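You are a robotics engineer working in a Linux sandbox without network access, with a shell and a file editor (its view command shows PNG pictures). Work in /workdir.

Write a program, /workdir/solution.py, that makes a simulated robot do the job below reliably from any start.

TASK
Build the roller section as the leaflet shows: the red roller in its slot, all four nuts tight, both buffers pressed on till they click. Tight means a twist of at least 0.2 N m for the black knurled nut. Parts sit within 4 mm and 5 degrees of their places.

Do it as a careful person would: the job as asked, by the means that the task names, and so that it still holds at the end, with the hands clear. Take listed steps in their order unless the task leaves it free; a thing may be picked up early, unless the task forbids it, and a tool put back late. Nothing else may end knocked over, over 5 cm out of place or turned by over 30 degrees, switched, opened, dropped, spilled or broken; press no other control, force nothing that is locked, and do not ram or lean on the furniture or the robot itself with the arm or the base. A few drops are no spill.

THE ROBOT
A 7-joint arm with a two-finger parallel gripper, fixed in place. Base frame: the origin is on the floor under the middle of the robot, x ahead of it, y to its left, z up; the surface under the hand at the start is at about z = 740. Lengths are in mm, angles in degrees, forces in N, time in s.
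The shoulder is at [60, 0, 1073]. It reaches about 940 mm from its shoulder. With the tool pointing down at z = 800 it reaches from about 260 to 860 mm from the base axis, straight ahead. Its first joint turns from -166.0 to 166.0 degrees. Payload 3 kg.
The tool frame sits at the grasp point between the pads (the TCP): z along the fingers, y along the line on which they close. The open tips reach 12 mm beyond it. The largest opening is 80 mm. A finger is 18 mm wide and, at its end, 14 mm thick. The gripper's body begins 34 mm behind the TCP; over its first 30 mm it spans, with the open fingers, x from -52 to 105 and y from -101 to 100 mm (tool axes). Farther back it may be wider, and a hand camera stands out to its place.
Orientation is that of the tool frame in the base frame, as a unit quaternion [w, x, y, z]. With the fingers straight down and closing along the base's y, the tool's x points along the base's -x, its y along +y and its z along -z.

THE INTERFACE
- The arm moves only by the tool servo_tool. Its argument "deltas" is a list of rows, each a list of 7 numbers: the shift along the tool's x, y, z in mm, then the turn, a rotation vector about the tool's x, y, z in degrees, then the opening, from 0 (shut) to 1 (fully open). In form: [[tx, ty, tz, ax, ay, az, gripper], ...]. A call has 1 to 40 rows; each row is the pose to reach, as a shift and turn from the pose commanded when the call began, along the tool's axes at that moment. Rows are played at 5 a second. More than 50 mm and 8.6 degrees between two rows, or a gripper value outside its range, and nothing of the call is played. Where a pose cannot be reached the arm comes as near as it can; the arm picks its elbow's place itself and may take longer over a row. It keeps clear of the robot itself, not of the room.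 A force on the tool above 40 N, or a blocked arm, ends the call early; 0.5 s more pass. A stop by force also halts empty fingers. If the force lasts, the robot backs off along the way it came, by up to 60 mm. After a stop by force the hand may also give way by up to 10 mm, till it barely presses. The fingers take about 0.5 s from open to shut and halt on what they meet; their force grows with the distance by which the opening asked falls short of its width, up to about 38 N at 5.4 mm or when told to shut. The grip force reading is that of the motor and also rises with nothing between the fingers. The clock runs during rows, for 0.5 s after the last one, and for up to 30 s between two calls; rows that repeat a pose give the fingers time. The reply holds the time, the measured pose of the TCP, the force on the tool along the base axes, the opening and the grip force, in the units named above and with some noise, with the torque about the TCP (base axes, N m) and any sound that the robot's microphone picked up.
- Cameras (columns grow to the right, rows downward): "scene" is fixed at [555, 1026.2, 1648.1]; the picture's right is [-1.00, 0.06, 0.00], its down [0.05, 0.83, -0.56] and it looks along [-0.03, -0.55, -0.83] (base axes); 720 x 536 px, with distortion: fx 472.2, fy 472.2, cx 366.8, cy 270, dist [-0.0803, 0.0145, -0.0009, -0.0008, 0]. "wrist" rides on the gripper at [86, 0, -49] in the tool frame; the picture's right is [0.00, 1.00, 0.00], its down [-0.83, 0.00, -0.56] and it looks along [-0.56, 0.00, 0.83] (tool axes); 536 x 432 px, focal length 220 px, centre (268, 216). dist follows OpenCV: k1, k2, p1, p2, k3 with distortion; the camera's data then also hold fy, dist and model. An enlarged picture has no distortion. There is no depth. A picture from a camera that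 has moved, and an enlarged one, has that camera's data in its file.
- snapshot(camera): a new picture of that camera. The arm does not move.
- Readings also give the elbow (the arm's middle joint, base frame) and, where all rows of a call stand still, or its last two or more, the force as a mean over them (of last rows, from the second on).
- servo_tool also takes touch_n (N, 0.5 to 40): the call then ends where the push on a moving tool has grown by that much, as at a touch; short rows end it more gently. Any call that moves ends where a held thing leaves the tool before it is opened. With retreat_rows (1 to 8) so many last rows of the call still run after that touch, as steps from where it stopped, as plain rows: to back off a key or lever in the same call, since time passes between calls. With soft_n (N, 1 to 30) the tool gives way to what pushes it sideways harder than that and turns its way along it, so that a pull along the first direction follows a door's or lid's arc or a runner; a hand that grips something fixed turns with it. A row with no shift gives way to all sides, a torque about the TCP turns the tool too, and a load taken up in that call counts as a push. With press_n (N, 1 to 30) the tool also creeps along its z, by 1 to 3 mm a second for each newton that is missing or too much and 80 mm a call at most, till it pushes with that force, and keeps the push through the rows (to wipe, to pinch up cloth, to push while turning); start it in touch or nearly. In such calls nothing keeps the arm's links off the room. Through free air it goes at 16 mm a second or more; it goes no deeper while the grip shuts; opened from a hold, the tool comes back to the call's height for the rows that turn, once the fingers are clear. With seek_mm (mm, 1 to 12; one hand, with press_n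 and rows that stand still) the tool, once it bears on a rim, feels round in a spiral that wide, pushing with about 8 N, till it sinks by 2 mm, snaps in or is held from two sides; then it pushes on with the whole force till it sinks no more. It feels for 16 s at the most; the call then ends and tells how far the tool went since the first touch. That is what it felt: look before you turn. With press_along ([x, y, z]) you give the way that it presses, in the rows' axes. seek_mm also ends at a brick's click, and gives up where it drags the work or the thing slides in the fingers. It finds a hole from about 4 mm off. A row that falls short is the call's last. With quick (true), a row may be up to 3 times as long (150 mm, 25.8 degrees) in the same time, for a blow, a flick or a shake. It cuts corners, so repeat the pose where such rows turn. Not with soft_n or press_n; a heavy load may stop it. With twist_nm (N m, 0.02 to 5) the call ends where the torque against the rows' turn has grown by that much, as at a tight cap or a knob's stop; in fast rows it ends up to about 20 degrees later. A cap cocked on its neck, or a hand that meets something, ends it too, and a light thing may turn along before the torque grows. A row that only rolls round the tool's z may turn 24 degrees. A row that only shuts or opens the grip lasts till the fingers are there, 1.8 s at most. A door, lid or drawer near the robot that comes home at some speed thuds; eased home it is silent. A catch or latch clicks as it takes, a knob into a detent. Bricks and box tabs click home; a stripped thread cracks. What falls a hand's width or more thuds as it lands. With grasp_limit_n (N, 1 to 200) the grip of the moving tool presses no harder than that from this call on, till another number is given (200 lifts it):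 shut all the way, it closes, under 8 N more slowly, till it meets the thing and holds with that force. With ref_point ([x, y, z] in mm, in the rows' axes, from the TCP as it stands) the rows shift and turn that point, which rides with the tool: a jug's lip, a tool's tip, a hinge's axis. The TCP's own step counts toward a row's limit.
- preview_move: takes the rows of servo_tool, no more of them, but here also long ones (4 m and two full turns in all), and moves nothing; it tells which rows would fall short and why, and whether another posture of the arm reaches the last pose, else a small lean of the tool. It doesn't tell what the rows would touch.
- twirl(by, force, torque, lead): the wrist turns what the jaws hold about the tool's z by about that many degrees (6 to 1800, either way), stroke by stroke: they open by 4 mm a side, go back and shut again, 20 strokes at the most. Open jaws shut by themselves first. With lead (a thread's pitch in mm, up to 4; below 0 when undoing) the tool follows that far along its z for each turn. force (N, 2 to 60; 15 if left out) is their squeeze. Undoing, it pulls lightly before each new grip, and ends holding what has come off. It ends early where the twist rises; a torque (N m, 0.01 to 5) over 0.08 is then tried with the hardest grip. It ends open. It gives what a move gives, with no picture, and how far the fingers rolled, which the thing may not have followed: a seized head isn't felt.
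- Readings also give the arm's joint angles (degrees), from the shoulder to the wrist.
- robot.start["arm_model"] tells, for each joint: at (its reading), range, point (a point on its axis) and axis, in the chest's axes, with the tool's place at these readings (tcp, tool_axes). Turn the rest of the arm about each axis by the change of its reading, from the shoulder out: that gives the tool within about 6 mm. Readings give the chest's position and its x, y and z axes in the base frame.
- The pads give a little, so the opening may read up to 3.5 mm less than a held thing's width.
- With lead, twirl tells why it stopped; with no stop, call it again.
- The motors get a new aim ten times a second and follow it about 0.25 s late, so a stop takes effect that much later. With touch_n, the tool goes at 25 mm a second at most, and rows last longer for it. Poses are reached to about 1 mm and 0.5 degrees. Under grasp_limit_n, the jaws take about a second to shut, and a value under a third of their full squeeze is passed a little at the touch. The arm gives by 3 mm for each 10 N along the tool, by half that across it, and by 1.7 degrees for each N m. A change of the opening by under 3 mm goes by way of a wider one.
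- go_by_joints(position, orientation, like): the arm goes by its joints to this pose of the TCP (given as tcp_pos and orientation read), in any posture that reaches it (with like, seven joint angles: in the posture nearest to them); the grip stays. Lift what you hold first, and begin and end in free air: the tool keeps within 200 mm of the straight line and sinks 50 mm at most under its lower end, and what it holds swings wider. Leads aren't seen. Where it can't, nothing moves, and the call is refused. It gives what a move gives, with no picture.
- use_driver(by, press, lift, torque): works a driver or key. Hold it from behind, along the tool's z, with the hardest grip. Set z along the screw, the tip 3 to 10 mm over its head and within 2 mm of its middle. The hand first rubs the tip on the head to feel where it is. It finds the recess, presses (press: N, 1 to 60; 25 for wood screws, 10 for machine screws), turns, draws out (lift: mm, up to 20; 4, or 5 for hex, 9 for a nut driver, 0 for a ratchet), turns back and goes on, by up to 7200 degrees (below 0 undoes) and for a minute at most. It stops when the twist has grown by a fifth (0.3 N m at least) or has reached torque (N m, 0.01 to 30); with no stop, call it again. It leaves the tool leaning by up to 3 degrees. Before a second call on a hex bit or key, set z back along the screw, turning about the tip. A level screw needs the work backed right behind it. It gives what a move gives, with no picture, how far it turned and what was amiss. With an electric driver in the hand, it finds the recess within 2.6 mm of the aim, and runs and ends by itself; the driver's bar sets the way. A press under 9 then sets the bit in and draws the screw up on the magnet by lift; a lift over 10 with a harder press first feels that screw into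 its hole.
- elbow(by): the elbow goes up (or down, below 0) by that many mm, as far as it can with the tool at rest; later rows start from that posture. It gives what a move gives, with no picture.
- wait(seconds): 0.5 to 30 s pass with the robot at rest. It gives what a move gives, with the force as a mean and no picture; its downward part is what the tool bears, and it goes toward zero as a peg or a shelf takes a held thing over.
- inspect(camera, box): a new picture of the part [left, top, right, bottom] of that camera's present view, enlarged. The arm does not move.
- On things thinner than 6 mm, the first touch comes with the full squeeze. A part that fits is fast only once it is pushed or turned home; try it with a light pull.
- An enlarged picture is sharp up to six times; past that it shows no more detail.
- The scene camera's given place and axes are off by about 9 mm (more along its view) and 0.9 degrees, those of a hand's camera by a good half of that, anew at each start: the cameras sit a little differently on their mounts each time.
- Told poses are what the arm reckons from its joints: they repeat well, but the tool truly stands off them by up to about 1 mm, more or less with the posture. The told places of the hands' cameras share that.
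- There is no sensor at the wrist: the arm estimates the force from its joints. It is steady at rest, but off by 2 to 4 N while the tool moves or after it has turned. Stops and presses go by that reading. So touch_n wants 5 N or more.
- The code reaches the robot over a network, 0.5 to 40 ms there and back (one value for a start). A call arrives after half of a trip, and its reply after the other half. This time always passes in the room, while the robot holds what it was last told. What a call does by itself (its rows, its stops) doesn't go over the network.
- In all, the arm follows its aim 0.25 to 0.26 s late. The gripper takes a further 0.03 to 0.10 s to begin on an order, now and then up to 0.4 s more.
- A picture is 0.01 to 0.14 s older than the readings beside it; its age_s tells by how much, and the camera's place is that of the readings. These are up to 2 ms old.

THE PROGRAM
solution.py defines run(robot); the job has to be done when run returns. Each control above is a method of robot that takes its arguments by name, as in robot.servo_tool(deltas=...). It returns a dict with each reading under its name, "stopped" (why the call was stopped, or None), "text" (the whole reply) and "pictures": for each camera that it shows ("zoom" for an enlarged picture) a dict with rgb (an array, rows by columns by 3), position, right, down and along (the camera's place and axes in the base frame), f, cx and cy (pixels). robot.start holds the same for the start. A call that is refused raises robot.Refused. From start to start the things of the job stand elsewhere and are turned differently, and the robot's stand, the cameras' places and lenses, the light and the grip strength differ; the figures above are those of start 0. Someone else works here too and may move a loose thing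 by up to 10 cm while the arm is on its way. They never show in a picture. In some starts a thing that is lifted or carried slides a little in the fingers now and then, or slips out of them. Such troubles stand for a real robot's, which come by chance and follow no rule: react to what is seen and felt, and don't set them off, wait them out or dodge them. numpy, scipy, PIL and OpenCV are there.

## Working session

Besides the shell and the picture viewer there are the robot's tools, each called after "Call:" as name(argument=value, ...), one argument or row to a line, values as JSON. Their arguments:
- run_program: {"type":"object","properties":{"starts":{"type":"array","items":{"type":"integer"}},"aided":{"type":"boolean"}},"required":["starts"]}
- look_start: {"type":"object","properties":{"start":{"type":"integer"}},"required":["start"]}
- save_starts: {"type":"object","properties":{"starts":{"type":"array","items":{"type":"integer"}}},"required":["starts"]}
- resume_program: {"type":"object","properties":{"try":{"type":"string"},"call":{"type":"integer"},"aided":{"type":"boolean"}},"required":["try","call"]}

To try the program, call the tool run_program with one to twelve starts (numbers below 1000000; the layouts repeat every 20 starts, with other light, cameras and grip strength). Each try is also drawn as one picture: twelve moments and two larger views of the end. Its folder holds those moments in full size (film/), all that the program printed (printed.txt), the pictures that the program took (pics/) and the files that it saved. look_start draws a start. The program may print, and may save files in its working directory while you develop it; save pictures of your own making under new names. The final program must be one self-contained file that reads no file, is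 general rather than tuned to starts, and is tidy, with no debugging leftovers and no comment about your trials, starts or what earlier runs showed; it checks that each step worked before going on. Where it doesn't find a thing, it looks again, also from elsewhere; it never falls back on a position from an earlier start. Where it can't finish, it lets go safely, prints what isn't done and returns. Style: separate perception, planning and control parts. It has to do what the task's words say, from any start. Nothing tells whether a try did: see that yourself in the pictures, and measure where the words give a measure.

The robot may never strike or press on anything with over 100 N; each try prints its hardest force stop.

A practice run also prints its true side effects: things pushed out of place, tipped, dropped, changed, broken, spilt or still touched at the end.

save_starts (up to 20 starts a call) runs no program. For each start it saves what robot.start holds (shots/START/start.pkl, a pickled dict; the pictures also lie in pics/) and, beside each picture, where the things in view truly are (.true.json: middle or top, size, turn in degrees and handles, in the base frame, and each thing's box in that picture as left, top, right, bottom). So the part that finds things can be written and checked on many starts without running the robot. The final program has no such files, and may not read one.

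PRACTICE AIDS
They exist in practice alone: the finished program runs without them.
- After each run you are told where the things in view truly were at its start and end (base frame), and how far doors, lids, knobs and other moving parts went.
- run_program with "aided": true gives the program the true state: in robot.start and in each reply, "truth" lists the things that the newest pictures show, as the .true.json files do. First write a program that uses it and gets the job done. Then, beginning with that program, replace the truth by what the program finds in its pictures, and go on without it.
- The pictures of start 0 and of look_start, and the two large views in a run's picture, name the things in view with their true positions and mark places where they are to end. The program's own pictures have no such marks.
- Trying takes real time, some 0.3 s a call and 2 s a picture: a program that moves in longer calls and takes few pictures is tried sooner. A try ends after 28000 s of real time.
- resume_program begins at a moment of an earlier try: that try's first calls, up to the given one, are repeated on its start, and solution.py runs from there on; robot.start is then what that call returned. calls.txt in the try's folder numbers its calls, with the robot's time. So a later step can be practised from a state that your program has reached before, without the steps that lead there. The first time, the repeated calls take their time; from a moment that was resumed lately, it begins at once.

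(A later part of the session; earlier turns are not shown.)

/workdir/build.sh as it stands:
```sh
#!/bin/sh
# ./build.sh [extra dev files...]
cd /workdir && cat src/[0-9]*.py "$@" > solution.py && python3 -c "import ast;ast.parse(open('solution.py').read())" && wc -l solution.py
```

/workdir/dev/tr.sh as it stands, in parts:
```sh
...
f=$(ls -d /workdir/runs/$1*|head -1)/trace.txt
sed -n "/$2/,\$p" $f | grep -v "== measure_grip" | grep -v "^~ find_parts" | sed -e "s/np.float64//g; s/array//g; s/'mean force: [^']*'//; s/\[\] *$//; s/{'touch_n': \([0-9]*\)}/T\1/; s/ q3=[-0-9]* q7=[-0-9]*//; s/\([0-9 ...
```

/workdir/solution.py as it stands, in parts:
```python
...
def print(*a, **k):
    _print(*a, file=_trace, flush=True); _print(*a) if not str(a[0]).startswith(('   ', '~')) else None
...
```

View /tmp/a.png

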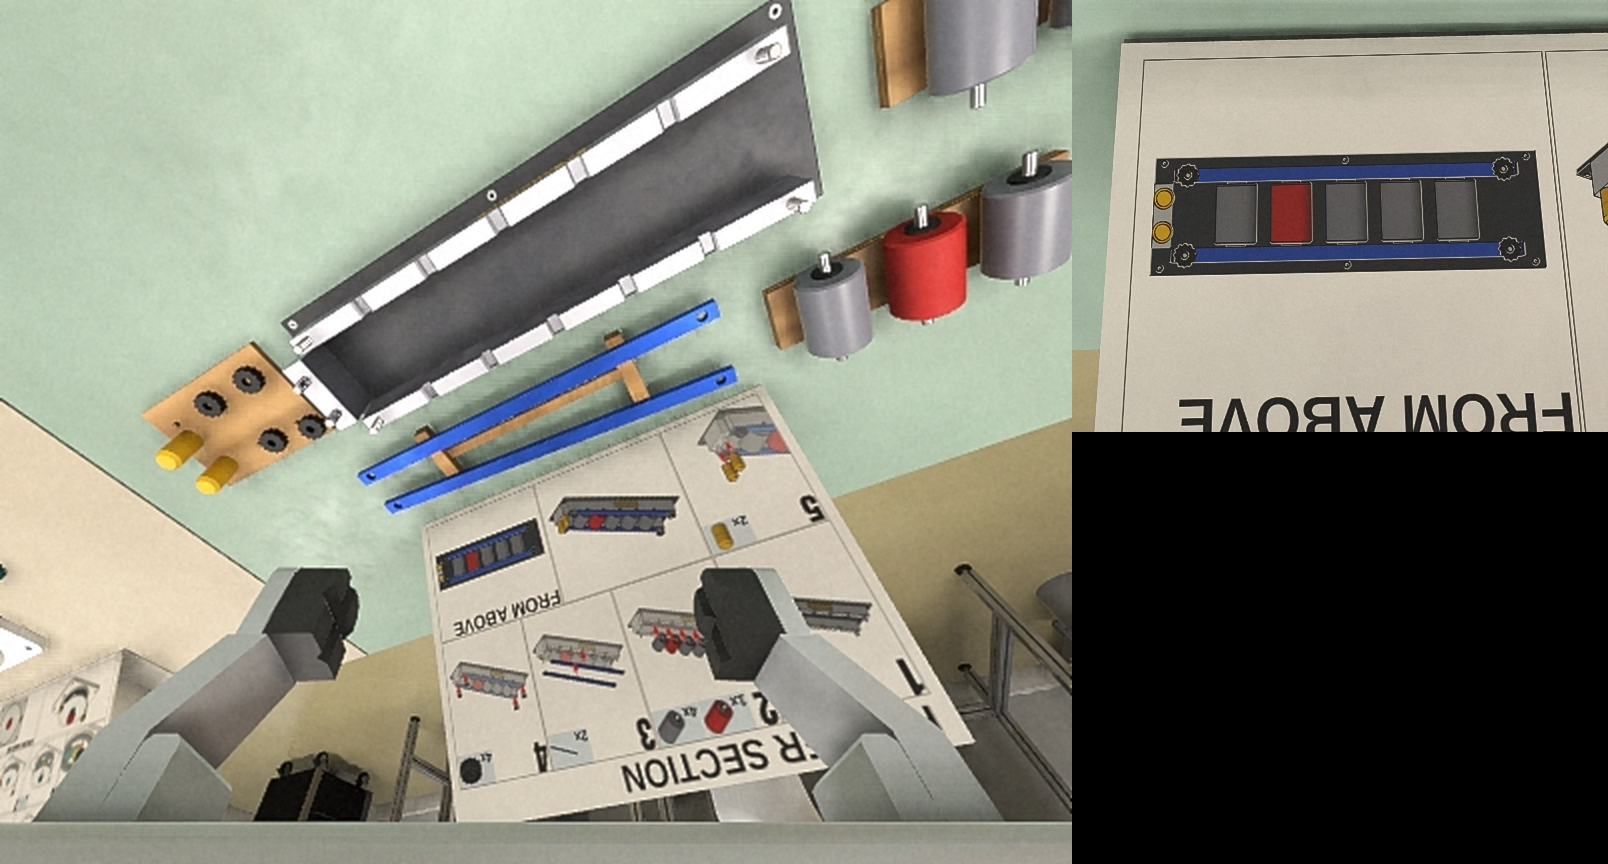

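```bash
cd /workdir; ./build.sh; awk 'length>120{print FILENAME": "FNR}' solution.py; python3 - <<'E'
import ast,re,collections
s=open('solution.py').read(); t=ast.parse(s)
names=collections.Counter(re.findall(r'[A-Za-z_][A-Za-z_0-9]*',s))
defs=set()
for n in ast.walk(t):
    if isinstance(n,(ast.FunctionDef,ast.ClassDef)): defs.add(n.name)
    if isinstance(n,ast.Name) and isinstance(n.ctx,ast.Store): defs.add(n.id)
    if isinstance(n,ast.Attribute) and isinstance(n.ctx,ast.Store): defs.add(n.attr)
    if isinstance(n,ast.arg): defs.add(n.arg)
print('once:',[d for d in defs if names[d]==1])
# unused locals / args
for f in ast.walk(t):
    if isinstance(f,ast.FunctionDef):
        st={n.id for n in ast.walk(f) if isinstance(n,ast.Name) and isinstance(n.ctx,ast.Store)}|{a.arg for a in f.args.args}
        ld={n.id for n in ast.walk(f) if isinstance(n,ast.Name) and isinstance(n.ctx,ast.Load)}
        u=st-ld-{'_','self'}
        if u: print(f.name,u)
# undefined globals
import builtins,symtable
g={n.name for n in t.body if isinstance(n,(ast.FunctionDef,ast.ClassDef))}|{x.id for n in t.body if isinstance(n,ast.Assign) for x in ast.walk(n) if isinstance(x,ast.Name) and isinstance(x.ctx,ast.Store)}|{(a.asname or a.name) for n in t.body if isinstance(n,(ast.Import,ast.ImportFrom)) for a in n.names}
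def walk(tb):
    for sy in tb.get_symbols():
        if sy.is_global() and sy.is_referenced() and sy.get_name() not in g and not hasattr(builtins,sy.get_name()): print('undefined',tb.get_name(),sy.get_name())
    for c in tb.get_children(): walk(c)
walk(symtable.symtable(s,'s','exec'))
E
grep -n "open(\|pickle\|truth\|print(\|time\.\|TODO\|start [0-9]" solution.py; grep -n "^ *#" solution.py | grep -v "====\|----"
```

```text
1931 solution.py
once: ['__matmul__', '__call__']
lower_roller {'seat'}
lower_nut {'seat'}
lower_buffer {'seat'}
1603:    def lay_in_the_open(self, part, plan):
1895:            print(f'looking round: {trouble}')
1903:                print(f'{seat.name}: {trouble}')
1927:        print('The roller section is built.')
1929:        print(f'Stopped: {trouble}. Not done: {", ".join(seat.name for seat in job.pending()) or "everything"}.')
17:# Geometry
157:# The frame's axes: x along the rails towards the buffers, z up from the bench.
167:# The leaflet's axes: x along its foot, y from the foot to the back of its stand, z up.
200:# From afar a slot's two sides are easily mixed up, so the plain frame leaves the slots out.
272:# The hand, in the tool's axes.
297:# Perception
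301:# Ranges of lightness, red over blue and green over both, each as (low, high, softness).
501:# How high above the bench a loose part's underside may be: on a holder, hung between the rails, on top of the frame.
736:# Planning
744:# A part counts as an obstacle once this share of its outline has been seen.
869:        # A slanting tool makes the arm sway, the more so if the wrist is nearly straight.
987:# A roller is held by its hubs. A bar is held half a slot off its middle, so that a finger fits between two drums.
997:# These holds only serve to bring a part out into the open. The slanting ones also let the hand turn it upright.
1013:# By its end a bar can be dragged, but not lifted level.
1019:# How far a part may be tipped, and which ways it may be turned, when it is set down in the open.
1269:# Control
1273:# The pads slip on a nut at about 0.0145 N m for each N of grip, so this grip tightens it well without harm.
1423:# The job
```

Call:
run_program(
  starts=[144,145,146,148,149,150,151,152,157,161,173,178],
)

```text
start 144: the program ran to its end; ended at 1161 s after 718 calls; force stops 0; side effects: none; picture: runs/053_start144/film.png
truly, at the start (base frame, mm): grey drum roller middle [695.0, 90.0, 770.0], turned 135.0 degrees; grey drum roller middle [599.0, 186.0, 770.0], turned 135.0 degrees; grey drum roller middle [827.0, 170.0, 770.0], turned 135.0 degrees; red brake roller middle [647.0, 138.0, 770.0], turned 135.0 degrees; grey drum roller middle [779.0, 218.0, 770.0], turned 135.0 degrees; blue keeper bar middle [417.0, 445.0, 758.0], turned 132.0 degrees; blue keeper bar middle [361.0, 390.0, 758.0], turned 132.0 degrees; black knurled nut middle [383.0, 671.0, 753.0], turned 135.0 degrees; black knurled nut middle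 [341.0, 695.0, 753.0], turned 124.0 degrees; yellow end buffer middle [321.0, 748.0, 768.0], turned 138.0 degrees; black knurled nut middle [355.0, 623.0, 753.0], turned 135.0 degrees; black knurled nut middle [301.0, 668.0, 753.0], turned 135.0 degrees; yellow end buffer middle [273.0, 717.0, 768.0], turned 136.0 degrees; leaflet middle [340.0, 220.0, 873.0], turned 135.0 degrees
truly, at the end (base frame, mm): grey drum roller middle [650.0, 349.0, 782.0], turned 135.0 degrees; grey drum roller middle [604.0, 394.0, 782.0], turned 135.0 degrees; grey drum roller middle [559.0, 439.0, 782.0], turned 135.0 degrees; red brake roller middle [514.0, 485.0, 782.0], turned 135.0 degrees; grey drum roller middle [469.0, 529.0, 782.0], turned 135.0 degrees; blue keeper bar middle [591.0, 471.0, 790.0], turned 135.0 degrees; blue keeper bar middle [527.0, 406.0, 790.0], turned 135.0 degrees; black knurled nut middle [722.0, 339.0, 800.0], turned 119.0 degrees; black knurled nut middle [459.0, 602.0, 800.0], turned 107.0 degrees; yellow end buffer middle [422.0, 602.0, 810.0], turned 138.0 degrees; black knurled nut middle [658.0, 275.0, 800.0], turned 117.0 degrees; black knurled nut middle [395.0, 538.0, 800.0], turned 118.0 degrees; yellow end buffer middle [395.0, 576.0, 810.0], turned 91.0 degrees; leaflet middle [340.0, 220.0, 873.0], turned 135.0 degrees
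The roller section is built.

start 145: the program ran to its end; ended at 1713 s after 991 calls; force stops 0; side effects: none; picture: runs/053_start145/film.png
truly, at the start (base frame, mm): grey drum roller middle [695.0, 90.0, 770.0], turned 135.0 degrees; grey drum roller middle [599.0, 186.0, 770.0], turned 135.0 degrees; grey drum roller middle [827.0, 170.0, 770.0], turned 135.0 degrees; red brake roller middle [647.0, 138.0, 770.0], turned 135.0 degrees; grey drum roller middle [779.0, 218.0, 770.0], turned 135.0 degrees; blue keeper bar middle [436.0, 417.0, 758.0], turned 138.0 degrees; blue keeper bar middle [393.0, 373.0, 758.0], turned 135.0 degrees; black knurled nut middle [383.0, 671.0, 753.0], turned 135.0 degrees; black knurled nut middle [337.0, 727.0, 753.0], turned 131.0 degrees; yellow end buffer middle [289.0, 743.0, 768.0], turned 131.0 degrees; black knurled nut middle [340.0, 629.0, 753.0], turned 135.0 degrees; black knurled nut middle [301.0, 668.0, 753.0], turned 135.0 degrees; yellow end buffer middle [274.0, 700.0, 768.0], turned 139.0 degrees; leaflet middle [340.0, 220.0, 873.0], turned 135.0 degrees
truly, at the end (base frame, mm): grey drum roller middle [650.0, 349.0, 782.0], turned 135.0 degrees; grey drum roller middle [605.0, 394.0, 782.0], turned 135.0 degrees; grey drum roller middle [559.0, 440.0, 782.0], turned 135.0 degrees; red brake roller middle [514.0, 485.0, 782.0], turned 135.0 degrees; grey drum roller middle [469.0, 530.0, 782.0], turned 135.0 degrees; blue keeper bar middle [591.0, 471.0, 790.0], turned 135.0 degrees; blue keeper bar middle [526.0, 406.0, 790.0], turned 135.0 degrees; black knurled nut middle [722.0, 339.0, 800.0], turned 114.0 degrees; black knurled nut middle [459.0, 602.0, 800.0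], turned 108.0 degrees; yellow end buffer middle [421.0, 602.0, 810.0], turned 131.0 degrees; black knurled nut middle [395.0, 538.0, 800.0], turned -88.0 degrees; black knurled nut middle [658.0, 275.0, 800.0], turned 99.0 degrees; yellow end buffer middle [395.0, 576.0, 810.0], turned -174.0 degrees; leaflet middle [333.0, 218.0, 873.0], turned 137.0 degrees
roller 1: the part slipped out of the fingers
bar 1: bar 1 did not go down into its place
nut 3: the part slipped out of the fingers
nut 3: nut 3 has not taken the thread, so it is to be turned over
nut 3: the part slipped out of the fingers
nut 3: the part slipped out of the fingers
nut 3: nut 3 is not on its post
nut 3: the nut is not where it was
nut 3: the nut is not where it was
The roller section is built.

start 146: the program ran to its end; ended at 1178 s after 736 calls; force stops 0; side effects: none; picture: runs/053_start146/film.png
truly, at the start (base frame, mm): grey drum roller middle [695.0, 90.0, 770.0], turned 135.0 degrees; grey drum roller middle [599.0, 186.0, 770.0], turned 135.0 degrees; grey drum roller middle [827.0, 170.0, 770.0], turned 135.0 degrees; red brake roller middle [647.0, 138.0, 770.0], turned 135.0 degrees; grey drum roller middle [779.0, 218.0, 770.0], turned 135.0 degrees; blue keeper bar middle [430.0, 416.0, 758.0], turned 135.0 degrees; blue keeper bar middle [391.0, 378.0, 758.0], turned 135.0 degrees; black knurled nut middle [386.0, 687.0, 753.0], turned 133.0 degrees; black knurled nut middle [332.0, 723.0, 753.0], turned 133.0 degrees; yellow end buffer middle [290.0, 757.0, 768.0], turned 135.0 degrees; black knurled nut middle [357.0, 629.0, 753.0], turned 130.0 degrees; black knurled nut middle [314.0, 651.0, 753.0], turned 145.0 degrees; yellow end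 buffer middle [258.0, 693.0, 768.0], turned 149.0 degrees; leaflet middle [304.0, 253.0, 873.0], turned 137.0 degrees
truly, at the end (base frame, mm): grey drum roller middle [650.0, 349.0, 782.0], turned 135.0 degrees; grey drum roller middle [605.0, 394.0, 782.0], turned 135.0 degrees; grey drum roller middle [559.0, 440.0, 782.0], turned 135.0 degrees; red brake roller middle [514.0, 484.0, 782.0], turned 135.0 degrees; grey drum roller middle [469.0, 530.0, 782.0], turned 135.0 degrees; blue keeper bar middle [591.0, 471.0, 790.0], turned 135.0 degrees; blue keeper bar middle [526.0, 407.0, 790.0], turned 135.0 degrees; black knurled nut middle [722.0, 339.0, 800.0], turned 111.0 degrees; black knurled nut middle [459.0, 602.0, 800.0], turned 110.0 degrees; yellow end buffer middle [421.0, 602.0, 810.0], turned 135.0 degrees; black knurled nut middle [658.0, 275.0, 800.0], turned 108.0 degrees; black knurled nut middle [395.0, 538.0, 800.0], turned 123.0 degrees; yellow end buffer middle [395.0, 576.0, 810.0], turned 106.0 degrees; leaflet middle [304.0, 253.0, 873.0], turned 137.0 degrees
The roller section is built.

start 148: the program ran to its end; ended at 1140 s after 719 calls; force stops 0; side effects: none; picture: runs/053_start148/film.png
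truly, at the start (base frame, mm): grey drum roller middle [695.0, 90.0, 770.0], turned 135.0 degrees; grey drum roller middle [599.0, 186.0, 770.0], turned 135.0 degrees; grey drum roller middle [827.0, 170.0, 770.0], turned 135.0 degrees; red brake roller middle [647.0, 138.0, 770.0], turned 135.0 degrees; grey drum roller middle [779.0, 218.0, 770.0], turned 135.0 degrees; blue keeper bar middle [422.0, 417.0, 758.0], turned 132.0 degrees; blue keeper bar middle [392.0, 369.0, 758.0], turned 136.0 degrees; black knurled nut middle [368.0, 661.0, 753.0], turned 129.0 degrees; black knurled nut middle [343.0, 711.0, 753.0], turned 135.0 degrees; yellow end buffer middle [297.0, 729.0, 768.0], turned 138.0 degrees; black knurled nut middle [336.0, 613.0, 753.0], turned 129.0 degrees; black knurled nut middle [315.0, 679.0, 753.0], turned 137.0 degrees; yellow end buffer middle [261.0, 708.0, 768.0], turned 135.0 degrees; leaflet middle [297.0, 258.0, 873.0], turned 134.0 degrees
truly, at the end (base frame, mm): grey drum roller middle [650.0, 348.0, 782.0], turned 135.0 degrees; grey drum roller middle [605.0, 394.0, 782.0], turned 135.0 degrees; grey drum roller middle [560.0, 439.0, 782.0], turned 135.0 degrees; red brake roller middle [515.0, 484.0, 782.0], turned 135.0 degrees; grey drum roller middle [469.0, 529.0, 782.0], turned 135.0 degrees; blue keeper bar middle [591.0, 471.0, 790.0], turned 135.0 degrees; blue keeper bar middle [526.0, 406.0, 790.0], turned 135.0 degrees; black knurled nut middle [459.0, 602.0, 800.0], turned 108.0 degrees; black knurled nut middle [722.0, 339.0, 800.0], turned 114.0 degrees; yellow end buffer middle [422.0, 602.0, 810.0], turned 138.0 degrees; black knurled nut middle [395.0, 538.0, 800.0], turned 106.0 degrees; black knurled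 nut middle [658.0, 275.0, 800.0], turned 115.0 degrees; yellow end buffer middle [395.0, 576.0, 810.0], turned -180.0 degrees; leaflet middle [297.0, 258.0, 873.0], turned 134.0 degrees
The roller section is built.

start 149: the program ran to its end; ended at 1246 s after 769 calls; force stops 0; side effects: none; picture: runs/053_start149/film.png
truly, at the start (base frame, mm): grey drum roller middle [695.0, 90.0, 770.0], turned 135.0 degrees; grey drum roller middle [599.0, 186.0, 770.0], turned 135.0 degrees; grey drum roller middle [827.0, 170.0, 770.0], turned 135.0 degrees; red brake roller middle [647.0, 138.0, 770.0], turned 135.0 degrees; grey drum roller middle [779.0, 218.0, 770.0], turned 135.0 degrees; blue keeper bar middle [434.0, 417.0, 758.0], turned 133.0 degrees; blue keeper bar middle [401.0, 382.0, 758.0], turned 136.0 degrees; black knurled nut middle [375.0, 657.0, 753.0], turned 131.0 degrees; black knurled nut middle [337.0, 695.0, 753.0], turned 143.0 degrees; yellow end buffer middle [286.0, 753.0, 768.0], turned 142.0 degrees; black knurled nut middle [340.0, 613.0, 753.0], turned 129.0 degrees; black knurled nut middle [301.0, 668.0, 753.0], turned 135.0 degrees; yellow end buffer middle [274.0, 700.0, 768.0], turned 139.0 degrees
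truly, at the end (base frame, mm): grey drum roller middle [650.0, 348.0, 782.0], turned 135.0 degrees; grey drum roller middle [604.0, 394.0, 782.0], turned 135.0 degrees; grey drum roller middle [559.0, 439.0, 782.0], turned 135.0 degrees; red brake roller middle [514.0, 484.0, 782.0], turned 135.0 degrees; grey drum roller middle [469.0, 530.0, 782.0], turned 135.0 degrees; blue keeper bar middle [592.0, 471.0, 790.0], turned 135.0 degrees; blue keeper bar middle [527.0, 405.0, 790.0], turned 135.0 degrees; black knurled nut middle [722.0, 339.0, 800.0], turned 91.0 degrees; black knurled nut middle [459.0, 602.0, 800.0], turned 125.0 degrees; yellow end buffer middle [421.0, 602.0, 810.0], turned 144.0 degrees; black knurled nut middle [658.0, 275.0, 800.0], turned 110.0 degrees; black knurled nut middle [395.0, 538.0, 800.0], turned 115.0 degrees; yellow end buffer middle [395.0, 576.0, 810.0], turned -176.0 degrees; leaflet middle [340.0, 220.0, 873.0], turned 135.0 degrees
bar 1: the part slipped out of the fingers
The roller section is built.

start 150: the program ran to its end; ended at 1142 s after 715 calls; force stops 0; side effects: none; picture: runs/053_start150/film.png
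truly, at the start (base frame, mm): grey drum roller middle [695.0, 90.0, 770.0], turned 135.0 degrees; grey drum roller middle [599.0, 186.0, 770.0], turned 135.0 degrees; grey drum roller middle [827.0, 170.0, 770.0], turned 135.0 degrees; red brake roller middle [647.0, 138.0, 770.0], turned 135.0 degrees; grey drum roller middle [779.0, 218.0, 770.0], turned 135.0 degrees; blue keeper bar middle [437.0, 414.0, 758.0], turned 138.0 degrees; blue keeper bar middle [395.0, 370.0, 758.0], turned 135.0 degrees; black knurled nut middle [367.0, 664.0, 753.0], turned 139.0 degrees; black knurled nut middle [319.0, 716.0, 753.0], turned 153.0 degrees; yellow end buffer middle [288.0, 751.0, 768.0], turned 133.0 degrees; black knurled nut middle [340.0, 629.0, 753.0], turned 135.0 degrees; black knurled nut middle [301.0, 668.0, 753.0], turned 135.0 degrees; yellow end buffer middle [259.0, 706.0, 768.0], turned 137.0 degrees; leaflet middle [313.0, 254.0, 873.0], turned 132.0 degrees
truly, at the end (base frame, mm): grey drum roller middle [650.0, 349.0, 782.0], turned 135.0 degrees; grey drum roller middle [605.0, 394.0, 782.0], turned 135.0 degrees; grey drum roller middle [560.0, 439.0, 782.0], turned 135.0 degrees; red brake roller middle [515.0, 484.0, 782.0], turned 135.0 degrees; grey drum roller middle [469.0, 529.0, 782.0], turned 135.0 degrees; blue keeper bar middle [591.0, 471.0, 790.0], turned 135.0 degrees; blue keeper bar middle [527.0, 406.0, 790.0], turned 135.0 degrees; black knurled nut middle [722.0, 339.0, 800.0], turned 118.0 degrees; black knurled nut middle [459.0, 602.0, 800.0], turned 134.0 degrees; yellow end buffer middle [422.0, 602.0, 810.0], turned 133.0 degrees; black knurled nut middle [658.0, 275.0, 800.0], turned 114.0 degrees; black knurled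 nut middle [395.0, 538.0, 800.0], turned 115.0 degrees; yellow end buffer middle [395.0, 576.0, 810.0], turned 92.0 degrees; leaflet middle [313.0, 254.0, 873.0], turned 132.0 degrees
The roller section is built.

start 151: the program ran to its end; ended at 1132 s after 710 calls; force stops 1, the hardest at 40 N; side effects: none; picture: runs/053_start151/film.png
truly, at the start (base frame, mm): grey drum roller middle [695.0, 90.0, 770.0], turned 135.0 degrees; grey drum roller middle [599.0, 186.0, 770.0], turned 135.0 degrees; grey drum roller middle [827.0, 170.0, 770.0], turned 135.0 degrees; red brake roller middle [647.0, 138.0, 770.0], turned 135.0 degrees; grey drum roller middle [779.0, 218.0, 770.0], turned 135.0 degrees; blue keeper bar middle [445.0, 422.0, 758.0], turned 134.0 degrees; blue keeper bar middle [388.0, 369.0, 758.0], turned 133.0 degrees; black knurled nut middle [383.0, 671.0, 753.0], turned 135.0 degrees; black knurled nut middle [338.0, 690.0, 753.0], turned 135.0 degrees; yellow end buffer middle [319.0, 746.0, 768.0], turned 139.0 degrees; black knurled nut middle [351.0, 642.0, 753.0], turned 133.0 degrees; black knurled nut middle [279.0, 679.0, 753.0], turned 123.0 degrees; yellow end buffer middle [258.0, 723.0, 768.0], turned 138.0 degrees; leaflet middle [336.0, 215.0, 873.0], turned 135.0 degrees
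truly, at the end (base frame, mm): grey drum roller middle [650.0, 348.0, 782.0], turned 135.0 degrees; grey drum roller middle [604.0, 394.0, 782.0], turned 135.0 degrees; grey drum roller middle [559.0, 439.0, 782.0], turned 135.0 degrees; red brake roller middle [514.0, 485.0, 782.0], turned 135.0 degrees; grey drum roller middle [469.0, 530.0, 782.0], turned 135.0 degrees; blue keeper bar middle [592.0, 470.0, 790.0], turned 135.0 degrees; blue keeper bar middle [527.0, 406.0, 790.0], turned 135.0 degrees; black knurled nut middle [722.0, 339.0, 800.0], turned 116.0 degrees; black knurled nut middle [459.0, 602.0, 800.0], turned 114.0 degrees; yellow end buffer middle [421.0, 602.0, 810.0], turned 140.0 degrees; black knurled nut middle [658.0, 275.0, 800.0], turned 98.0 degrees; black knurled nut middle [395.0, 538.0, 800.0], turned 101.0 degrees; yellow end buffer middle [395.0, 576.0, 810.0], turned 94.0 degrees; leaflet middle [336.0, 215.0, 873.0], turned 135.0 degrees
The roller section is built.

start 152: the program ran to its end; ended at 1180 s after 739 calls; force stops 1, the hardest at 47 N; side effects: none; picture: runs/053_start152/film.png
truly, at the start (base frame, mm): grey drum roller middle [695.0, 90.0, 770.0], turned 135.0 degrees; grey drum roller middle [599.0, 186.0, 770.0], turned 135.0 degrees; grey drum roller middle [827.0, 170.0, 770.0], turned 135.0 degrees; red brake roller middle [647.0, 138.0, 770.0], turned 135.0 degrees; grey drum roller middle [779.0, 218.0, 770.0], turned 135.0 degrees; blue keeper bar middle [396.0, 440.0, 758.0], turned 133.0 degrees; blue keeper bar middle [367.0, 394.0, 758.0], turned 133.0 degrees; black knurled nut middle [383.0, 672.0, 753.0], turned 136.0 degrees; black knurled nut middle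 [329.0, 704.0, 753.0], turned 131.0 degrees; yellow end buffer middle [294.0, 737.0, 768.0], turned 137.0 degrees; black knurled nut middle [340.0, 629.0, 753.0], turned 135.0 degrees; black knurled nut middle [302.0, 668.0, 753.0], turned 132.0 degrees; yellow end buffer middle [261.0, 708.0, 768.0], turned 135.0 degrees; leaflet middle [314.0, 250.0, 873.0], turned 134.0 degrees
truly, at the end (base frame, mm): grey drum roller middle [650.0, 349.0, 782.0], turned 135.0 degrees; grey drum roller middle [605.0, 394.0, 782.0], turned 135.0 degrees; grey drum roller middle [560.0, 439.0, 782.0], turned 135.0 degrees; red brake roller middle [514.0, 484.0, 782.0], turned 135.0 degrees; grey drum roller middle [469.0, 530.0, 782.0], turned 135.0 degrees; blue keeper bar middle [591.0, 471.0, 790.0], turned 135.0 degrees; blue keeper bar middle [527.0, 407.0, 790.0], turned 135.0 degrees; black knurled nut middle [722.0, 339.0, 800.0], turned 118.0 degrees; black knurled nut middle [459.0, 602.0, 800.0], turned 111.0 degrees; yellow end buffer middle [422.0, 602.0, 810.0], turned 137.0 degrees; black knurled nut middle [658.0, 275.0, 800.0], turned 116.0 degrees; black knurled nut middle [395.0, 538.0, 800.0], turned 114.0 degrees; yellow end buffer middle [395.0, 576.0, 810.0], turned 180.0 degrees; leaflet middle [314.0, 250.0, 873.0], turned 134.0 degrees
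nut 2: a move was stopped: stopped in row 6: the force on the tool passed its limit at 47 N (the readings are from after the stop); the commanded pose is now the measured one
The roller section is built.

start 157: the program ran to its end; ended at 1150 s after 717 calls; force stops 0; side effects: none; picture: runs/053_start157/film.png
truly, at the start (base frame, mm): grey drum roller middle [695.0, 90.0, 770.0], turned 135.0 degrees; grey drum roller middle [599.0, 186.0, 770.0], turned 135.0 degrees; grey drum roller middle [827.0, 170.0, 770.0], turned 135.0 degrees; red brake roller middle [647.0, 138.0, 770.0], turned 135.0 degrees; grey drum roller middle [779.0, 218.0, 770.0], turned 135.0 degrees; blue keeper bar middle [430.0, 416.0, 758.0], turned 135.0 degrees; blue keeper bar middle [387.0, 374.0, 758.0], turned 132.0 degrees; black knurled nut middle [383.0, 671.0, 753.0], turned 135.0 degrees; black knurled nut middle [331.0, 725.0, 753.0], turned 117.0 degrees; yellow end buffer middle [305.0, 767.0, 768.0], turned 139.0 degrees; black knurled nut middle [340.0, 629.0, 753.0], turned 135.0 degrees; black knurled nut middle [291.0, 685.0, 753.0], turned 111.0 degrees; yellow end buffer middle [260.0, 726.0, 768.0], turned 137.0 degrees; leaflet middle [340.0, 220.0, 873.0], turned 135.0 degrees
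truly, at the end (base frame, mm): grey drum roller middle [650.0, 349.0, 782.0], turned 135.0 degrees; grey drum roller middle [605.0, 394.0, 782.0], turned 135.0 degrees; grey drum roller middle [560.0, 439.0, 782.0], turned 135.0 degrees; red brake roller middle [514.0, 485.0, 782.0], turned 135.0 degrees; grey drum roller middle [469.0, 529.0, 782.0], turned 135.0 degrees; blue keeper bar middle [591.0, 471.0, 790.0], turned 135.0 degrees; blue keeper bar middle [527.0, 405.0, 790.0], turned 135.0 degrees; black knurled nut middle [722.0, 339.0, 800.0], turned 115.0 degrees; black knurled nut middle [459.0, 602.0, 800.0], turned 98.0 degrees; yellow end buffer middle [422.0, 602.0, 810.0], turned 140.0 degrees; black knurled nut middle [658.0, 275.0, 800.0], turned 117.0 degrees; black knurled nut middle [395.0, 538.0, 800.0], turned 91.0 degrees; yellow end buffer middle [395.0, 576.0, 810.0], turned 93.0 degrees; leaflet middle [340.0, 220.0, 873.0], turned 135.0 degrees
The roller section is built.

start 161: the program ran to its end; ended at 1419 s after 890 calls; force stops 0; side effects: none; picture: runs/053_start161/film.png
truly, at the start (base frame, mm): grey drum roller middle [555.0, -428.0, 770.0], turned 90.0 degrees; grey drum roller middle [555.0, -292.0, 770.0], turned 90.0 degrees; grey drum roller middle [705.0, -464.0, 770.0], turned 90.0 degrees; red brake roller middle [555.0, -360.0, 770.0], turned 90.0 degrees; grey drum roller middle [705.0, -396.0, 770.0], turned 90.0 degrees; blue keeper bar middle [591.0, 23.0, 758.0], turned 87.0 degrees; blue keeper bar middle [535.0, 29.0, 758.0], turned 88.0 degrees; black knurled nut middle [754.0, 217.0, 753.0], turned 85.0 degrees; black knurled nut middle [729.0, 274.0, 753.0], turned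 95.0 degrees; yellow end buffer middle [758.0, 325.0, 768.0], turned 81.0 degrees; black knurled nut middle [702.0, 206.0, 753.0], turned 91.0 degrees; black knurled nut middle [685.0, 260.0, 753.0], turned 90.0 degrees; yellow end buffer middle [692.0, 330.0, 768.0], turned 83.0 degrees; leaflet middle [392.0, -70.0, 873.0], turned 89.0 degrees
truly, at the end (base frame, mm): grey drum roller middle [706.0, -213.0, 782.0], turned 90.0 degrees; grey drum roller middle [706.0, -149.0, 782.0], turned 90.0 degrees; grey drum roller middle [706.0, -85.0, 782.0], turned 90.0 degrees; red brake roller middle [706.0, -21.0, 782.0], turned 90.0 degrees; grey drum roller middle [706.0, 43.0, 782.0], turned 90.0 degrees; blue keeper bar middle [751.0, -86.0, 790.0], turned 90.0 degrees; blue keeper bar middle [661.0, -85.0, 790.0], turned 90.0 degrees; black knurled nut middle [750.0, -271.0, 800.0], turned 67.0 degrees; black knurled nut middle [750.0, 101.0, 800.0], turned 87.0 degrees; yellow end buffer middle [724.0, 128.0, 810.0], turned 81.0 degrees; black knurled nut middle [660.0, -271.0, 800.0], turned 64.0 degrees; black knurled nut middle [660.0, 101.0, 800.0], turned 71.0 degrees; yellow end buffer middle [686.0, 128.0, 810.0], turned 38.0 degrees; leaflet middle [392.0, -70.0, 873.0], turned 89.0 degrees
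roller 3: the part slipped out of the fingers
bar 2: the part slipped out of the fingers
nut 3: the part slipped out of the fingers
The roller section is built.

start 173: the program ran to its end; ended at 1217 s after 738 calls; force stops 0; side effects: none; picture: runs/053_start173/film.png
truly, at the start (base frame, mm): grey drum roller middle [695.0, 90.0, 770.0], turned 135.0 degrees; grey drum roller middle [599.0, 186.0, 770.0], turned 135.0 degrees; grey drum roller middle [827.0, 170.0, 770.0], turned 135.0 degrees; red brake roller middle [647.0, 138.0, 770.0], turned 135.0 degrees; grey drum roller middle [779.0, 218.0, 770.0], turned 135.0 degrees; blue keeper bar middle [420.0, 411.0, 758.0], turned 137.0 degrees; blue keeper bar middle [346.0, 378.0, 748.0], turned 133.0 degrees; black knurled nut middle [380.0, 654.0, 753.0], turned 131.0 degrees; black knurled nut middle [341.0, 693.0, 753.0], turned 122.0 degrees; yellow end buffer middle [303.0, 748.0, 768.0], turned 125.0 degrees; black knurled nut middle [340.0, 629.0, 753.0], turned 135.0 degrees; black knurled nut middle [284.0, 672.0, 753.0], turned 135.0 degrees; yellow end buffer middle [246.0, 713.0, 768.0], turned 136.0 degrees; leaflet middle [323.0, 230.0, 873.0], turned 135.0 degrees
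truly, at the end (base frame, mm): grey drum roller middle [650.0, 348.0, 782.0], turned 135.0 degrees; grey drum roller middle [604.0, 394.0, 782.0], turned 135.0 degrees; grey drum roller middle [560.0, 439.0, 782.0], turned 135.0 degrees; red brake roller middle [514.0, 484.0, 782.0], turned 135.0 degrees; grey drum roller middle [469.0, 530.0, 782.0], turned 135.0 degrees; blue keeper bar middle [591.0, 472.0, 790.0], turned 135.0 degrees; blue keeper bar middle [526.0, 407.0, 790.0], turned 135.0 degrees; black knurled nut middle [722.0, 339.0, 800.0], turned 109.0 degrees; black knurled nut middle [459.0, 602.0, 800.0], turned 102.0 degrees; yellow end buffer middle [421.0, 602.0, 810.0], turned 125.0 degrees; black knurled nut middle [658.0, 275.0, 800.0], turned 116.0 degrees; black knurled nut middle [395.0, 538.0, 800.0], turned 113.0 degrees; yellow end buffer middle [395.0, 576.0, 810.0], turned -179.0 degrees; leaflet middle [323.0, 230.0, 873.0], turned 135.0 degrees
The roller section is built.

start 178: the program ran to its end; ended at 1179 s after 747 calls; force stops 0; side effects: none; picture: runs/053_start178/film.png
truly, at the start (base frame, mm): grey drum roller middle [695.0, 90.0, 770.0], turned 135.0 degrees; grey drum roller middle [599.0, 186.0, 770.0], turned 135.0 degrees; grey drum roller middle [827.0, 170.0, 770.0], turned 135.0 degrees; red brake roller middle [647.0, 138.0, 770.0], turned 135.0 degrees; grey drum roller middle [779.0, 218.0, 770.0], turned 135.0 degrees; blue keeper bar middle [400.0, 431.0, 758.0], turned 134.0 degrees; blue keeper bar middle [357.0, 383.0, 752.0], turned 138.0 degrees; black knurled nut middle [377.0, 653.0, 753.0], turned 132.0 degrees; black knurled nut middle [345.0, 685.0, 753.0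], turned 129.0 degrees; yellow end buffer middle [289.0, 745.0, 768.0], turned 134.0 degrees; black knurled nut middle [340.0, 629.0, 753.0], turned 135.0 degrees; black knurled nut middle [301.0, 668.0, 753.0], turned 135.0 degrees; yellow end buffer middle [260.0, 692.0, 768.0], turned 142.0 degrees; leaflet middle [351.0, 201.0, 873.0], turned 135.0 degrees
truly, at the end (base frame, mm): grey drum roller middle [650.0, 349.0, 782.0], turned 135.0 degrees; grey drum roller middle [605.0, 394.0, 782.0], turned 135.0 degrees; grey drum roller middle [559.0, 439.0, 782.0], turned 135.0 degrees; red brake roller middle [514.0, 484.0, 782.0], turned 135.0 degrees; grey drum roller middle [469.0, 529.0, 782.0], turned 135.0 degrees; blue keeper bar middle [591.0, 471.0, 790.0], turned 135.0 degrees; blue keeper bar middle [527.0, 406.0, 790.0], turned 135.0 degrees; black knurled nut middle [722.0, 339.0, 800.0], turned 113.0 degrees; black knurled nut middle [459.0, 602.0, 800.0], turned 111.0 degrees; yellow end buffer middle [422.0, 602.0, 810.0], turned 134.0 degrees; black knurled nut middle [658.0, 275.0, 800.0], turned 114.0 degrees; black knurled nut middle [395.0, 538.0, 800.0], turned 116.0 degrees; yellow end buffer middle [395.0, 576.0, 810.0], turned 100.0 degrees; leaflet middle [351.0, 201.0, 873.0], turned 135.0 degrees
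The roller section is built.
```

```bash
cd /workdir; cp solution.py backup/solution_053.py; cp -r src backup/src_053; head -c 1500 runs/053_start152/calls.txt; echo; grep -n -i "stop\|limit" runs/053_start152/calls.txt | grep -v grasp_limit | head; grep -n -i "passed" runs/053_start151/calls.txt | head; ls runs/053_start152
```

```text
1 1.5 s servo_tool
2 1.6 s snapshot
3 8.2 s servo_tool
4 9.9 s servo_tool
5 9.9 s snapshot
6 12.2 s servo_tool
7 12.2 s snapshot
8 15.9 s servo_tool
9 16.0 s snapshot
10 22.1 s servo_tool
11 22.1 s inspect
12 26.4 s servo_tool
13 26.4 s snapshot
14 26.5 s inspect
15 30.3 s servo_tool
16 31.1 s elbow
17 31.1 s snapshot
18 31.2 s inspect
19 34.0 s servo_tool
20 34.0 s snapshot
21 34.0 s inspect
22 37.8 s servo_tool
23 37.8 s snapshot
24 37.8 s inspect
25 42.3 s servo_tool
26 42.3 s snapshot
27 43.5 s inspect
28 43.5 s inspect
29 43.7 s snapshot
30 57.8 s servo_tool
31 57.8 s inspect
32 59.6 s servo_tool
33 59.6 s inspect
34 60.9 s servo_tool
35 63.6 s servo_tool
36 63.6 s snapshot
37 66.0 s servo_tool
38 67.3 s servo_tool
39 69.0 s servo_tool
40 79.7 s servo_tool
41 81.2 s servo_tool
42 82.3 s servo_tool
43 82.3 s inspect
44 83.5 s servo_tool
45 85.6 s servo_tool
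46 87.9 s servo_tool
47 89.2 s servo_tool
48 91.7 s servo_tool
49 91.7 s inspect
50 95.3 s servo_tool
51 95.3 s inspect
52 97.1 s servo_tool
53 97.1 s inspect
54 98.4 s servo_tool
55 101.1 s servo_tool
56 101.1 s snapshot
57 103.5 s servo_tool
58 104.8 s servo_tool
59 106.5 s servo_tool
60 117.1 s servo_tool
61 118.6 s servo_tool
62 119.7 s servo_tool
63 119.7 s inspect
64 120.9 s servo_tool
65 123.0 s servo_tool
66 125.3 s servo_tool
67 126.4 s servo_tool
68 128.9 s servo_tool
69 128.9 s inspect
70 132.2 s servo_tool
71 132.2 s inspect
72 133.9 s servo_tool
73 133.9 s inspect
74 135.1 s servo_tool
75 137.8 s servo_too
calls.txt
film
film.png
pics
printed.txt
solution.py
```

```bash
cd /workdir; cat > dev/gaps.py <<'E'
import sys
L=[l.split() for l in open(f'/workdir/runs/{sys.argv[1]}/calls.txt')]
a,b=int(sys.argv[2]),int(sys.argv[3]); out=[]
for p,q in zip(L,L[1:]):
    n=int(q[0])
    if a<=n<=b:
        d=float(q[1])-float(p[1]); k={'servo_tool':'','inspect':'Z','snapshot':'S','elbow':'E'}[q[3]]
        out.append((f'[{n}]' if k in 'ZS' and k or n%10==0 else '')+(k if k in('Z','S') else f'{k}{d:.1f}'))
print(' '.join(out))
E
python3 dev/gaps.py 053_start152 255 500; echo; python3 dev/gaps.py 053_start151 255 710
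```

```text
1.2 2.7 [257]S [258]Z [259]Z [260]Z 1.5 2.2 1.3 2.5 [265]S [266]Z [267]Z [268]Z 2.8 [270]Z 1.8 [272]Z 3.2 2.7 [275]S 2.6 1.3 1.7 9.7 [280]1.5 1.1 [282]Z 1.2 2.7 1.3 2.5 4.1 [288]Z 1.9 [290]2.1 1.1 1.9 3.0 1.1 1.9 3.0 1.1 1.9 2.7 [300]1.1 1.9 2.5 1.6 1.9 2.5 1.1 2.0 2.6 1.6 [310]2.0 2.5 1.6 1.9 2.5 1.1 1.9 2.7 1.3 1.9 [320]2.5 1.1 2.0 2.5 1.1 2.0 3.1 1.1 1.9 2.5 [330]1.1 2.5 2.5 1.2 0.7 0.7 0.8 0.7 0.7 0.7 [340]0.7 0.7 2.1 1.7 1.1 0.7 0.8 0.7 0.7 0.7 [350]0.7 0.7 0.7 2.2 1.7 1.6 0.7 0.7 0.7 0.7 [360]0.7 0.7 0.7 0.7 2.2 1.6 2.5 [367]Z 3.9 [369]Z [370]1.7 [371]Z 2.2 2.7 [374]S 2.5 1.3 1.7 4.3 1.5 [380]1.1 [381]Z 1.1 2.9 1.3 2.5 4.0 [387]Z 1.9 2.1 [390]1.1 1.9 2.5 1.1 2.0 2.6 1.1 1.9 2.0 1.1 [400]3.0 4.4 [402]Z 1.9 2.1 1.3 2.7 2.5 1.6 1.9 [410]3.9 1.1 2.6 3.3 1.5 1.9 3.1 1.1 1.9 3.1 [420]1.1 1.9 2.5 1.1 1.9 3.4 1.6 1.9 3.1 1.1 [430]2.1 3.4 1.1 1.9 2.5 1.6 2.4 2.5 1.1 2.5 [440]2.8 1.4 0.7 0.7 0.7 0.7 0.7 0.7 0.7 0.7 [450]0.7 0.7 2.1 2.2 1.1 0.7 0.7 0.7 0.7 0.8 [460]0.7 0.7 0.7 0.7 0.7 2.1 1.7 1.6 0.7 0.7 [470]0.8 0.7 0.8 0.7 0.7 0.7 0.7 0.7 2.1 1.9 [480]2.5 [481]Z 3.4 [483]Z 2.0 [485]Z 2.3 2.6 [488]S 2.6 [490]1.3 1.7 13.2 2.1 1.6 1.1 [496]Z 1.1 2.9 1.3 [500]2.5

[255]Z [256]Z 1.2 3.0 [259]S [260]Z [261]Z [262]Z 1.6 2.2 1.3 2.6 [267]S [268]Z [269]Z [270]Z 2.9 [272]Z 1.2 [274]Z 3.2 2.6 [277]S 2.6 1.3 [280]1.7 9.6 E0.9 1.6 1.1 [285]Z 1.2 2.7 1.3 2.6 [290]4.0 [291]Z 2.0 2.1 1.2 1.9 2.5 1.2 1.9 3.2 [300]1.1 2.0 2.7 1.1 2.0 2.5 1.1 2.0 2.5 1.1 [310]2.0 3.4 1.1 1.9 2.6 1.1 2.0 2.8 1.1 2.0 [320]3.4 1.1 1.9 3.4 1.2 1.9 3.0 1.1 1.9 3.2 [330]1.1 2.0 2.6 1.1 2.4 2.6 1.1 0.8 0.7 0.8 [340]0.7 0.7 0.7 0.8 0.7 0.8 2.1 2.6 1.1 0.8 [350]0.7 0.7 0.7 0.8 0.7 0.8 0.7 0.7 2.2 1.7 [360]1.1 0.8 0.7 0.8 0.7 0.7 0.8 0.7 0.7 0.8 [370]2.1 1.8 2.5 [373]Z 4.1 [375]Z 1.8 [377]Z 1.3 2.7 [380]S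 2.6 1.3 1.8 4.1 1.5 1.2 [387]Z 1.2 2.7 [390]1.4 2.5 3.2 E1.0 [394]Z 2.0 2.1 1.1 2.0 2.7 [400]1.1 1.9 2.7 1.1 2.0 2.5 1.1 2.0 2.5 1.1 [410]2.0 2.3 1.1 2.0 2.5 1.1 2.0 2.9 1.2 1.9 [420]2.5 1.2 1.9 3.0 1.2 1.9 2.5 1.2 1.9 3.4 [430]1.1 2.0 2.7 1.1 2.0 2.5 1.2 2.7 2.5 1.2 [440]0.7 0.7 0.8 0.7 0.8 0.7 0.7 0.7 0.8 2.1 [450]1.8 1.1 0.7 0.8 0.7 0.7 0.8 0.7 0.8 0.7 [460]0.7 0.8 2.1 1.8 1.2 0.7 0.8 0.7 0.8 1.0 [470]0.7 0.7 0.8 0.7 0.7 2.2 1.7 2.5 [478]Z 3.3 [480]Z 2.0 [482]Z 2.8 2.6 [485]S 2.4 1.3 1.7 13.7 [490]2.3 1.5 1.2 [493]Z 1.2 2.7 1.4 2.5 1.8 [499]Z [500]2.0 2.1 1.2 1.9 2.7 1.1 1.9 3.6 1.1 1.9 [510]3.2 1.1 1.9 3.2 1.1 2.0 3.5 1.2 1.9 2.8 [520]1.1 1.9 3.2 1.1 2.0 3.3 1.2 1.9 3.2 1.1 [530]2.0 3.5 1.1 1.9 3.6 1.1 1.9 2.6 1.1 2.0 [540]3.3 1.2 1.9 2.7 1.2 0.7 0.7 0.8 0.7 2.2 [550]1.7 0.8 1.3 0.7 0.7 0.8 2.1 1.7 1.2 0.7 [560]0.7 0.8 0.7 2.2 1.7 2.5 [566]Z 4.1 [568]Z 2.0 [570]Z 1.3 2.7 [573]S 2.4 1.3 1.8 4.7 1.6 1.1 [580]Z 1.2 2.8 1.3 2.5 3.5 E0.9 [587]Z 2.0 2.1 [590]1.1 2.0 2.3 1.1 2.0 2.5 1.1 2.2 2.3 1.1 [600]2.0 2.5 1.2 1.9 2.5 1.2 1.9 2.5 1.2 1.9 [610]2.7 1.2 1.9 2.6 1.1 1.9 2.6 1.3 1.9 2.6 [620]1.1 2.0 2.7 1.1 1.9 2.6 1.1 1.9 2.6 1.1 [630]2.8 2.9 1.2 0.7 0.8 0.8 0.7 2.1 1.6 1.1 [640]1.5 0.7 0.8 0.7 0.7 0.8 2.1 2.6 1.2 0.7 [650]0.7 0.8 0.7 0.7 2.2 1.7 2.5 [657]Z 3.5 [659]Z [660]1.3 [661]Z 1.2 2.7 [664]S 2.4 1.3 1.7 4.7 1.5 [670]1.1 [671]Z 1.2 3.7 1.3 2.6 1.8 [677]Z 1.5 2.6 [680]2.9 1.7 1.4 [683]Z 2.2 [685]Z 1.7 [687]Z 1.2 2.7 [690]S 2.6 1.3 1.7 4.8 1.6 1.1 [697]Z 1.2 3.8 [700]1.3 2.5 3.0 [703]Z 1.4 2.5 3.3 1.8 1.3 [709]Z [710]3.8
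```

```bash
cd /workdir; grep -H "passed its limit" runs/0[2-5]*/trace.txt | grep "^runs.*   #" | sed -e "s/'mean force: [^']*'//" | cut -c1-260 | head -30
```

```text
runs/020_start37/trace.txt:   #629 servo n=3  p=[394.0, 574.7, 826.2] F=[0.9, 0.3, -1.9] M=0.0 w=30.4 q3=0 q7=-29 t=1058.1 [, 'stops so far: 1, the hardest at 40 N', 'stopped in row 1: the force on the tool passed its limit at 40 N (the readings are from after
runs/027_start59/trace.txt:   #756 servo n=7 {'twist_nm': 1.0} p=[397.3, 536.4, 811.8] F=[0.6, 0.6, 2.7] M=0.2 w=24.7 q3=7 q7=-72 t=1117.5 ['stops so far: 1, the hardest at 40 N', 'stopped in row 5: the force on the tool passed its limit at 40 N (the readings 
runs/033_start22/trace.txt:   #81 servo n=19  p=[557.6, 368.3, 827.2] F=[-1.4, 1.7, -0.1] M=-0.08 w=80.0 q3=-12 q7=-106 t=157.6 ['stops so far: 1, the hardest at 40 N', 'stopped in row 19: the force on the tool passed its limit at 40 N (the readings are from a
runs/033_start22/trace.txt:   #85 servo n=40  p=[575.8, 357.7, 827.6] F=[-0.5, -0.9, 1.6] M=0.15 w=73.1 q3=-11 q7=-107 t=166.1 ['stops so far: 2, the hardest at 40 N', 'stopped in row 4: the force on the tool passed its limit at 40 N (the readings are from aft
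runs/033_start23/trace.txt:   #81 servo n=20  p=[557.9, 370.1, 827.6] F=[0.4, -0.3, -2.0] M=-0.1 w=79.9 q3=-10 q7=-104 t=158.4 ['stops so far: 1, the hardest at 40 N', 'stopped in row 20: the force on the tool passed its limit at 40 N (the readings are from af
runs/033_start23/trace.txt:   #85 servo n=40  p=[574.5, 359.3, 827.4] F=[-1.5, 1.0, 1.8] M=0.16 w=73.4 q3=-9 q7=-105 t=166.8 ['stops so far: 2, the hardest at 40 N', 'stopped in row 4: the force on the tool passed its limit at 40 N (the readings are from after
runs/033_start23/trace.txt:   #153 servo n=3  p=[743.0, 238.2, 812.4] F=[0.6, 0.3, -1.4] M=0.11 w=0.0 q3=-11 q7=-122 t=307.0 [, 'stops so far: 3, the hardest at 40 N', 'stopped in row 2: the force on the tool passed its limit at 40 N (the readings are from aft
runs/033_start27/trace.txt:   #225 servo n=3 {'grasp_limit_n': 200} p=[706.5, -255.4, 808.4] F=[0.1, 0.5, 0.4] M=-0.01 w=72.8 q3=-19 q7=-104 t=450.0 [, 'stops so far: 1, the hardest at 40 N', 'stopped in row 1: the force on the tool passed its limit at 40 N (t
runs/034_start23/trace.txt:   #82 servo n=3  p=[520.6, 453.5, 845.0] F=[-2.4, 0.9, 1.8] M=-0.19 w=26.6 q3=-9 q7=-94 t=164.2 [, 'stops so far: 1, the hardest at 51 N', 'stopped in row 1: the force on the tool passed its limit at 51 N (the readings are from afte
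runs/034_start27/trace.txt:   #120 servo n=40  p=[658.7, -257.4, 843.3] F=[-2.0, 1.6, 0.9] M=-0.12 w=73.2 q3=-14 q7=-120 t=256.2 ['stops so far: 1, the hardest at 41 N', 'stopped in row 10: the force on the tool passed its limit at 41 N (the readings are from 
runs/034_start27/trace.txt:   #123 servo n=34  p=[661.8, -262.9, 845.5] F=[-0.2, -0.4, -0.4] M=-0.02 w=73.2 q3=-14 q7=-120 t=262.6 ['stops so far: 2, the hardest at 41 N', 'stopped in row 3: the force on the tool passed its limit at 40 N (the readings are from
runs/037_start102/trace.txt:   #189 servo n=3 {'grasp_limit_n': 200} p=[560.0, 439.3, 810.3] F=[-0.5, 0.2, 0.7] M=0.1 w=80.0 q3=-10 q7=-100 t=305.2 [, 'stops so far: 1, the hardest at 40 N', 'stopped in row 1: the force on the tool passed its limit at 40 N (th
runs/043_start56/trace.txt:   #184 servo n=3 {'grasp_limit_n': 200} p=[494.8, 384.3, 790.3] F=[-0.9, 0.5, 0.1] M=-0.03 w=7.4 q3=-0 q7=-99 t=325.1 [, 'stops so far: 1, the hardest at 40 N', 'stopped in row 2: the force on the tool passed its limit at 40 N (the 
runs/047_start138/trace.txt:   #9 servo n=8 {'press_n': 6, 'press_along': [-0.0044617078370607485, -0.0002717385874788454, 0.9999900096107546]} p=[385.6, 457.3, 763.8] F=[-0.1, 1.7, -1.2] M=0.01 w=0.0 q3=-12 q7=-18 t=1076.1 ['stops so far: 1, the hardest at 40
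```

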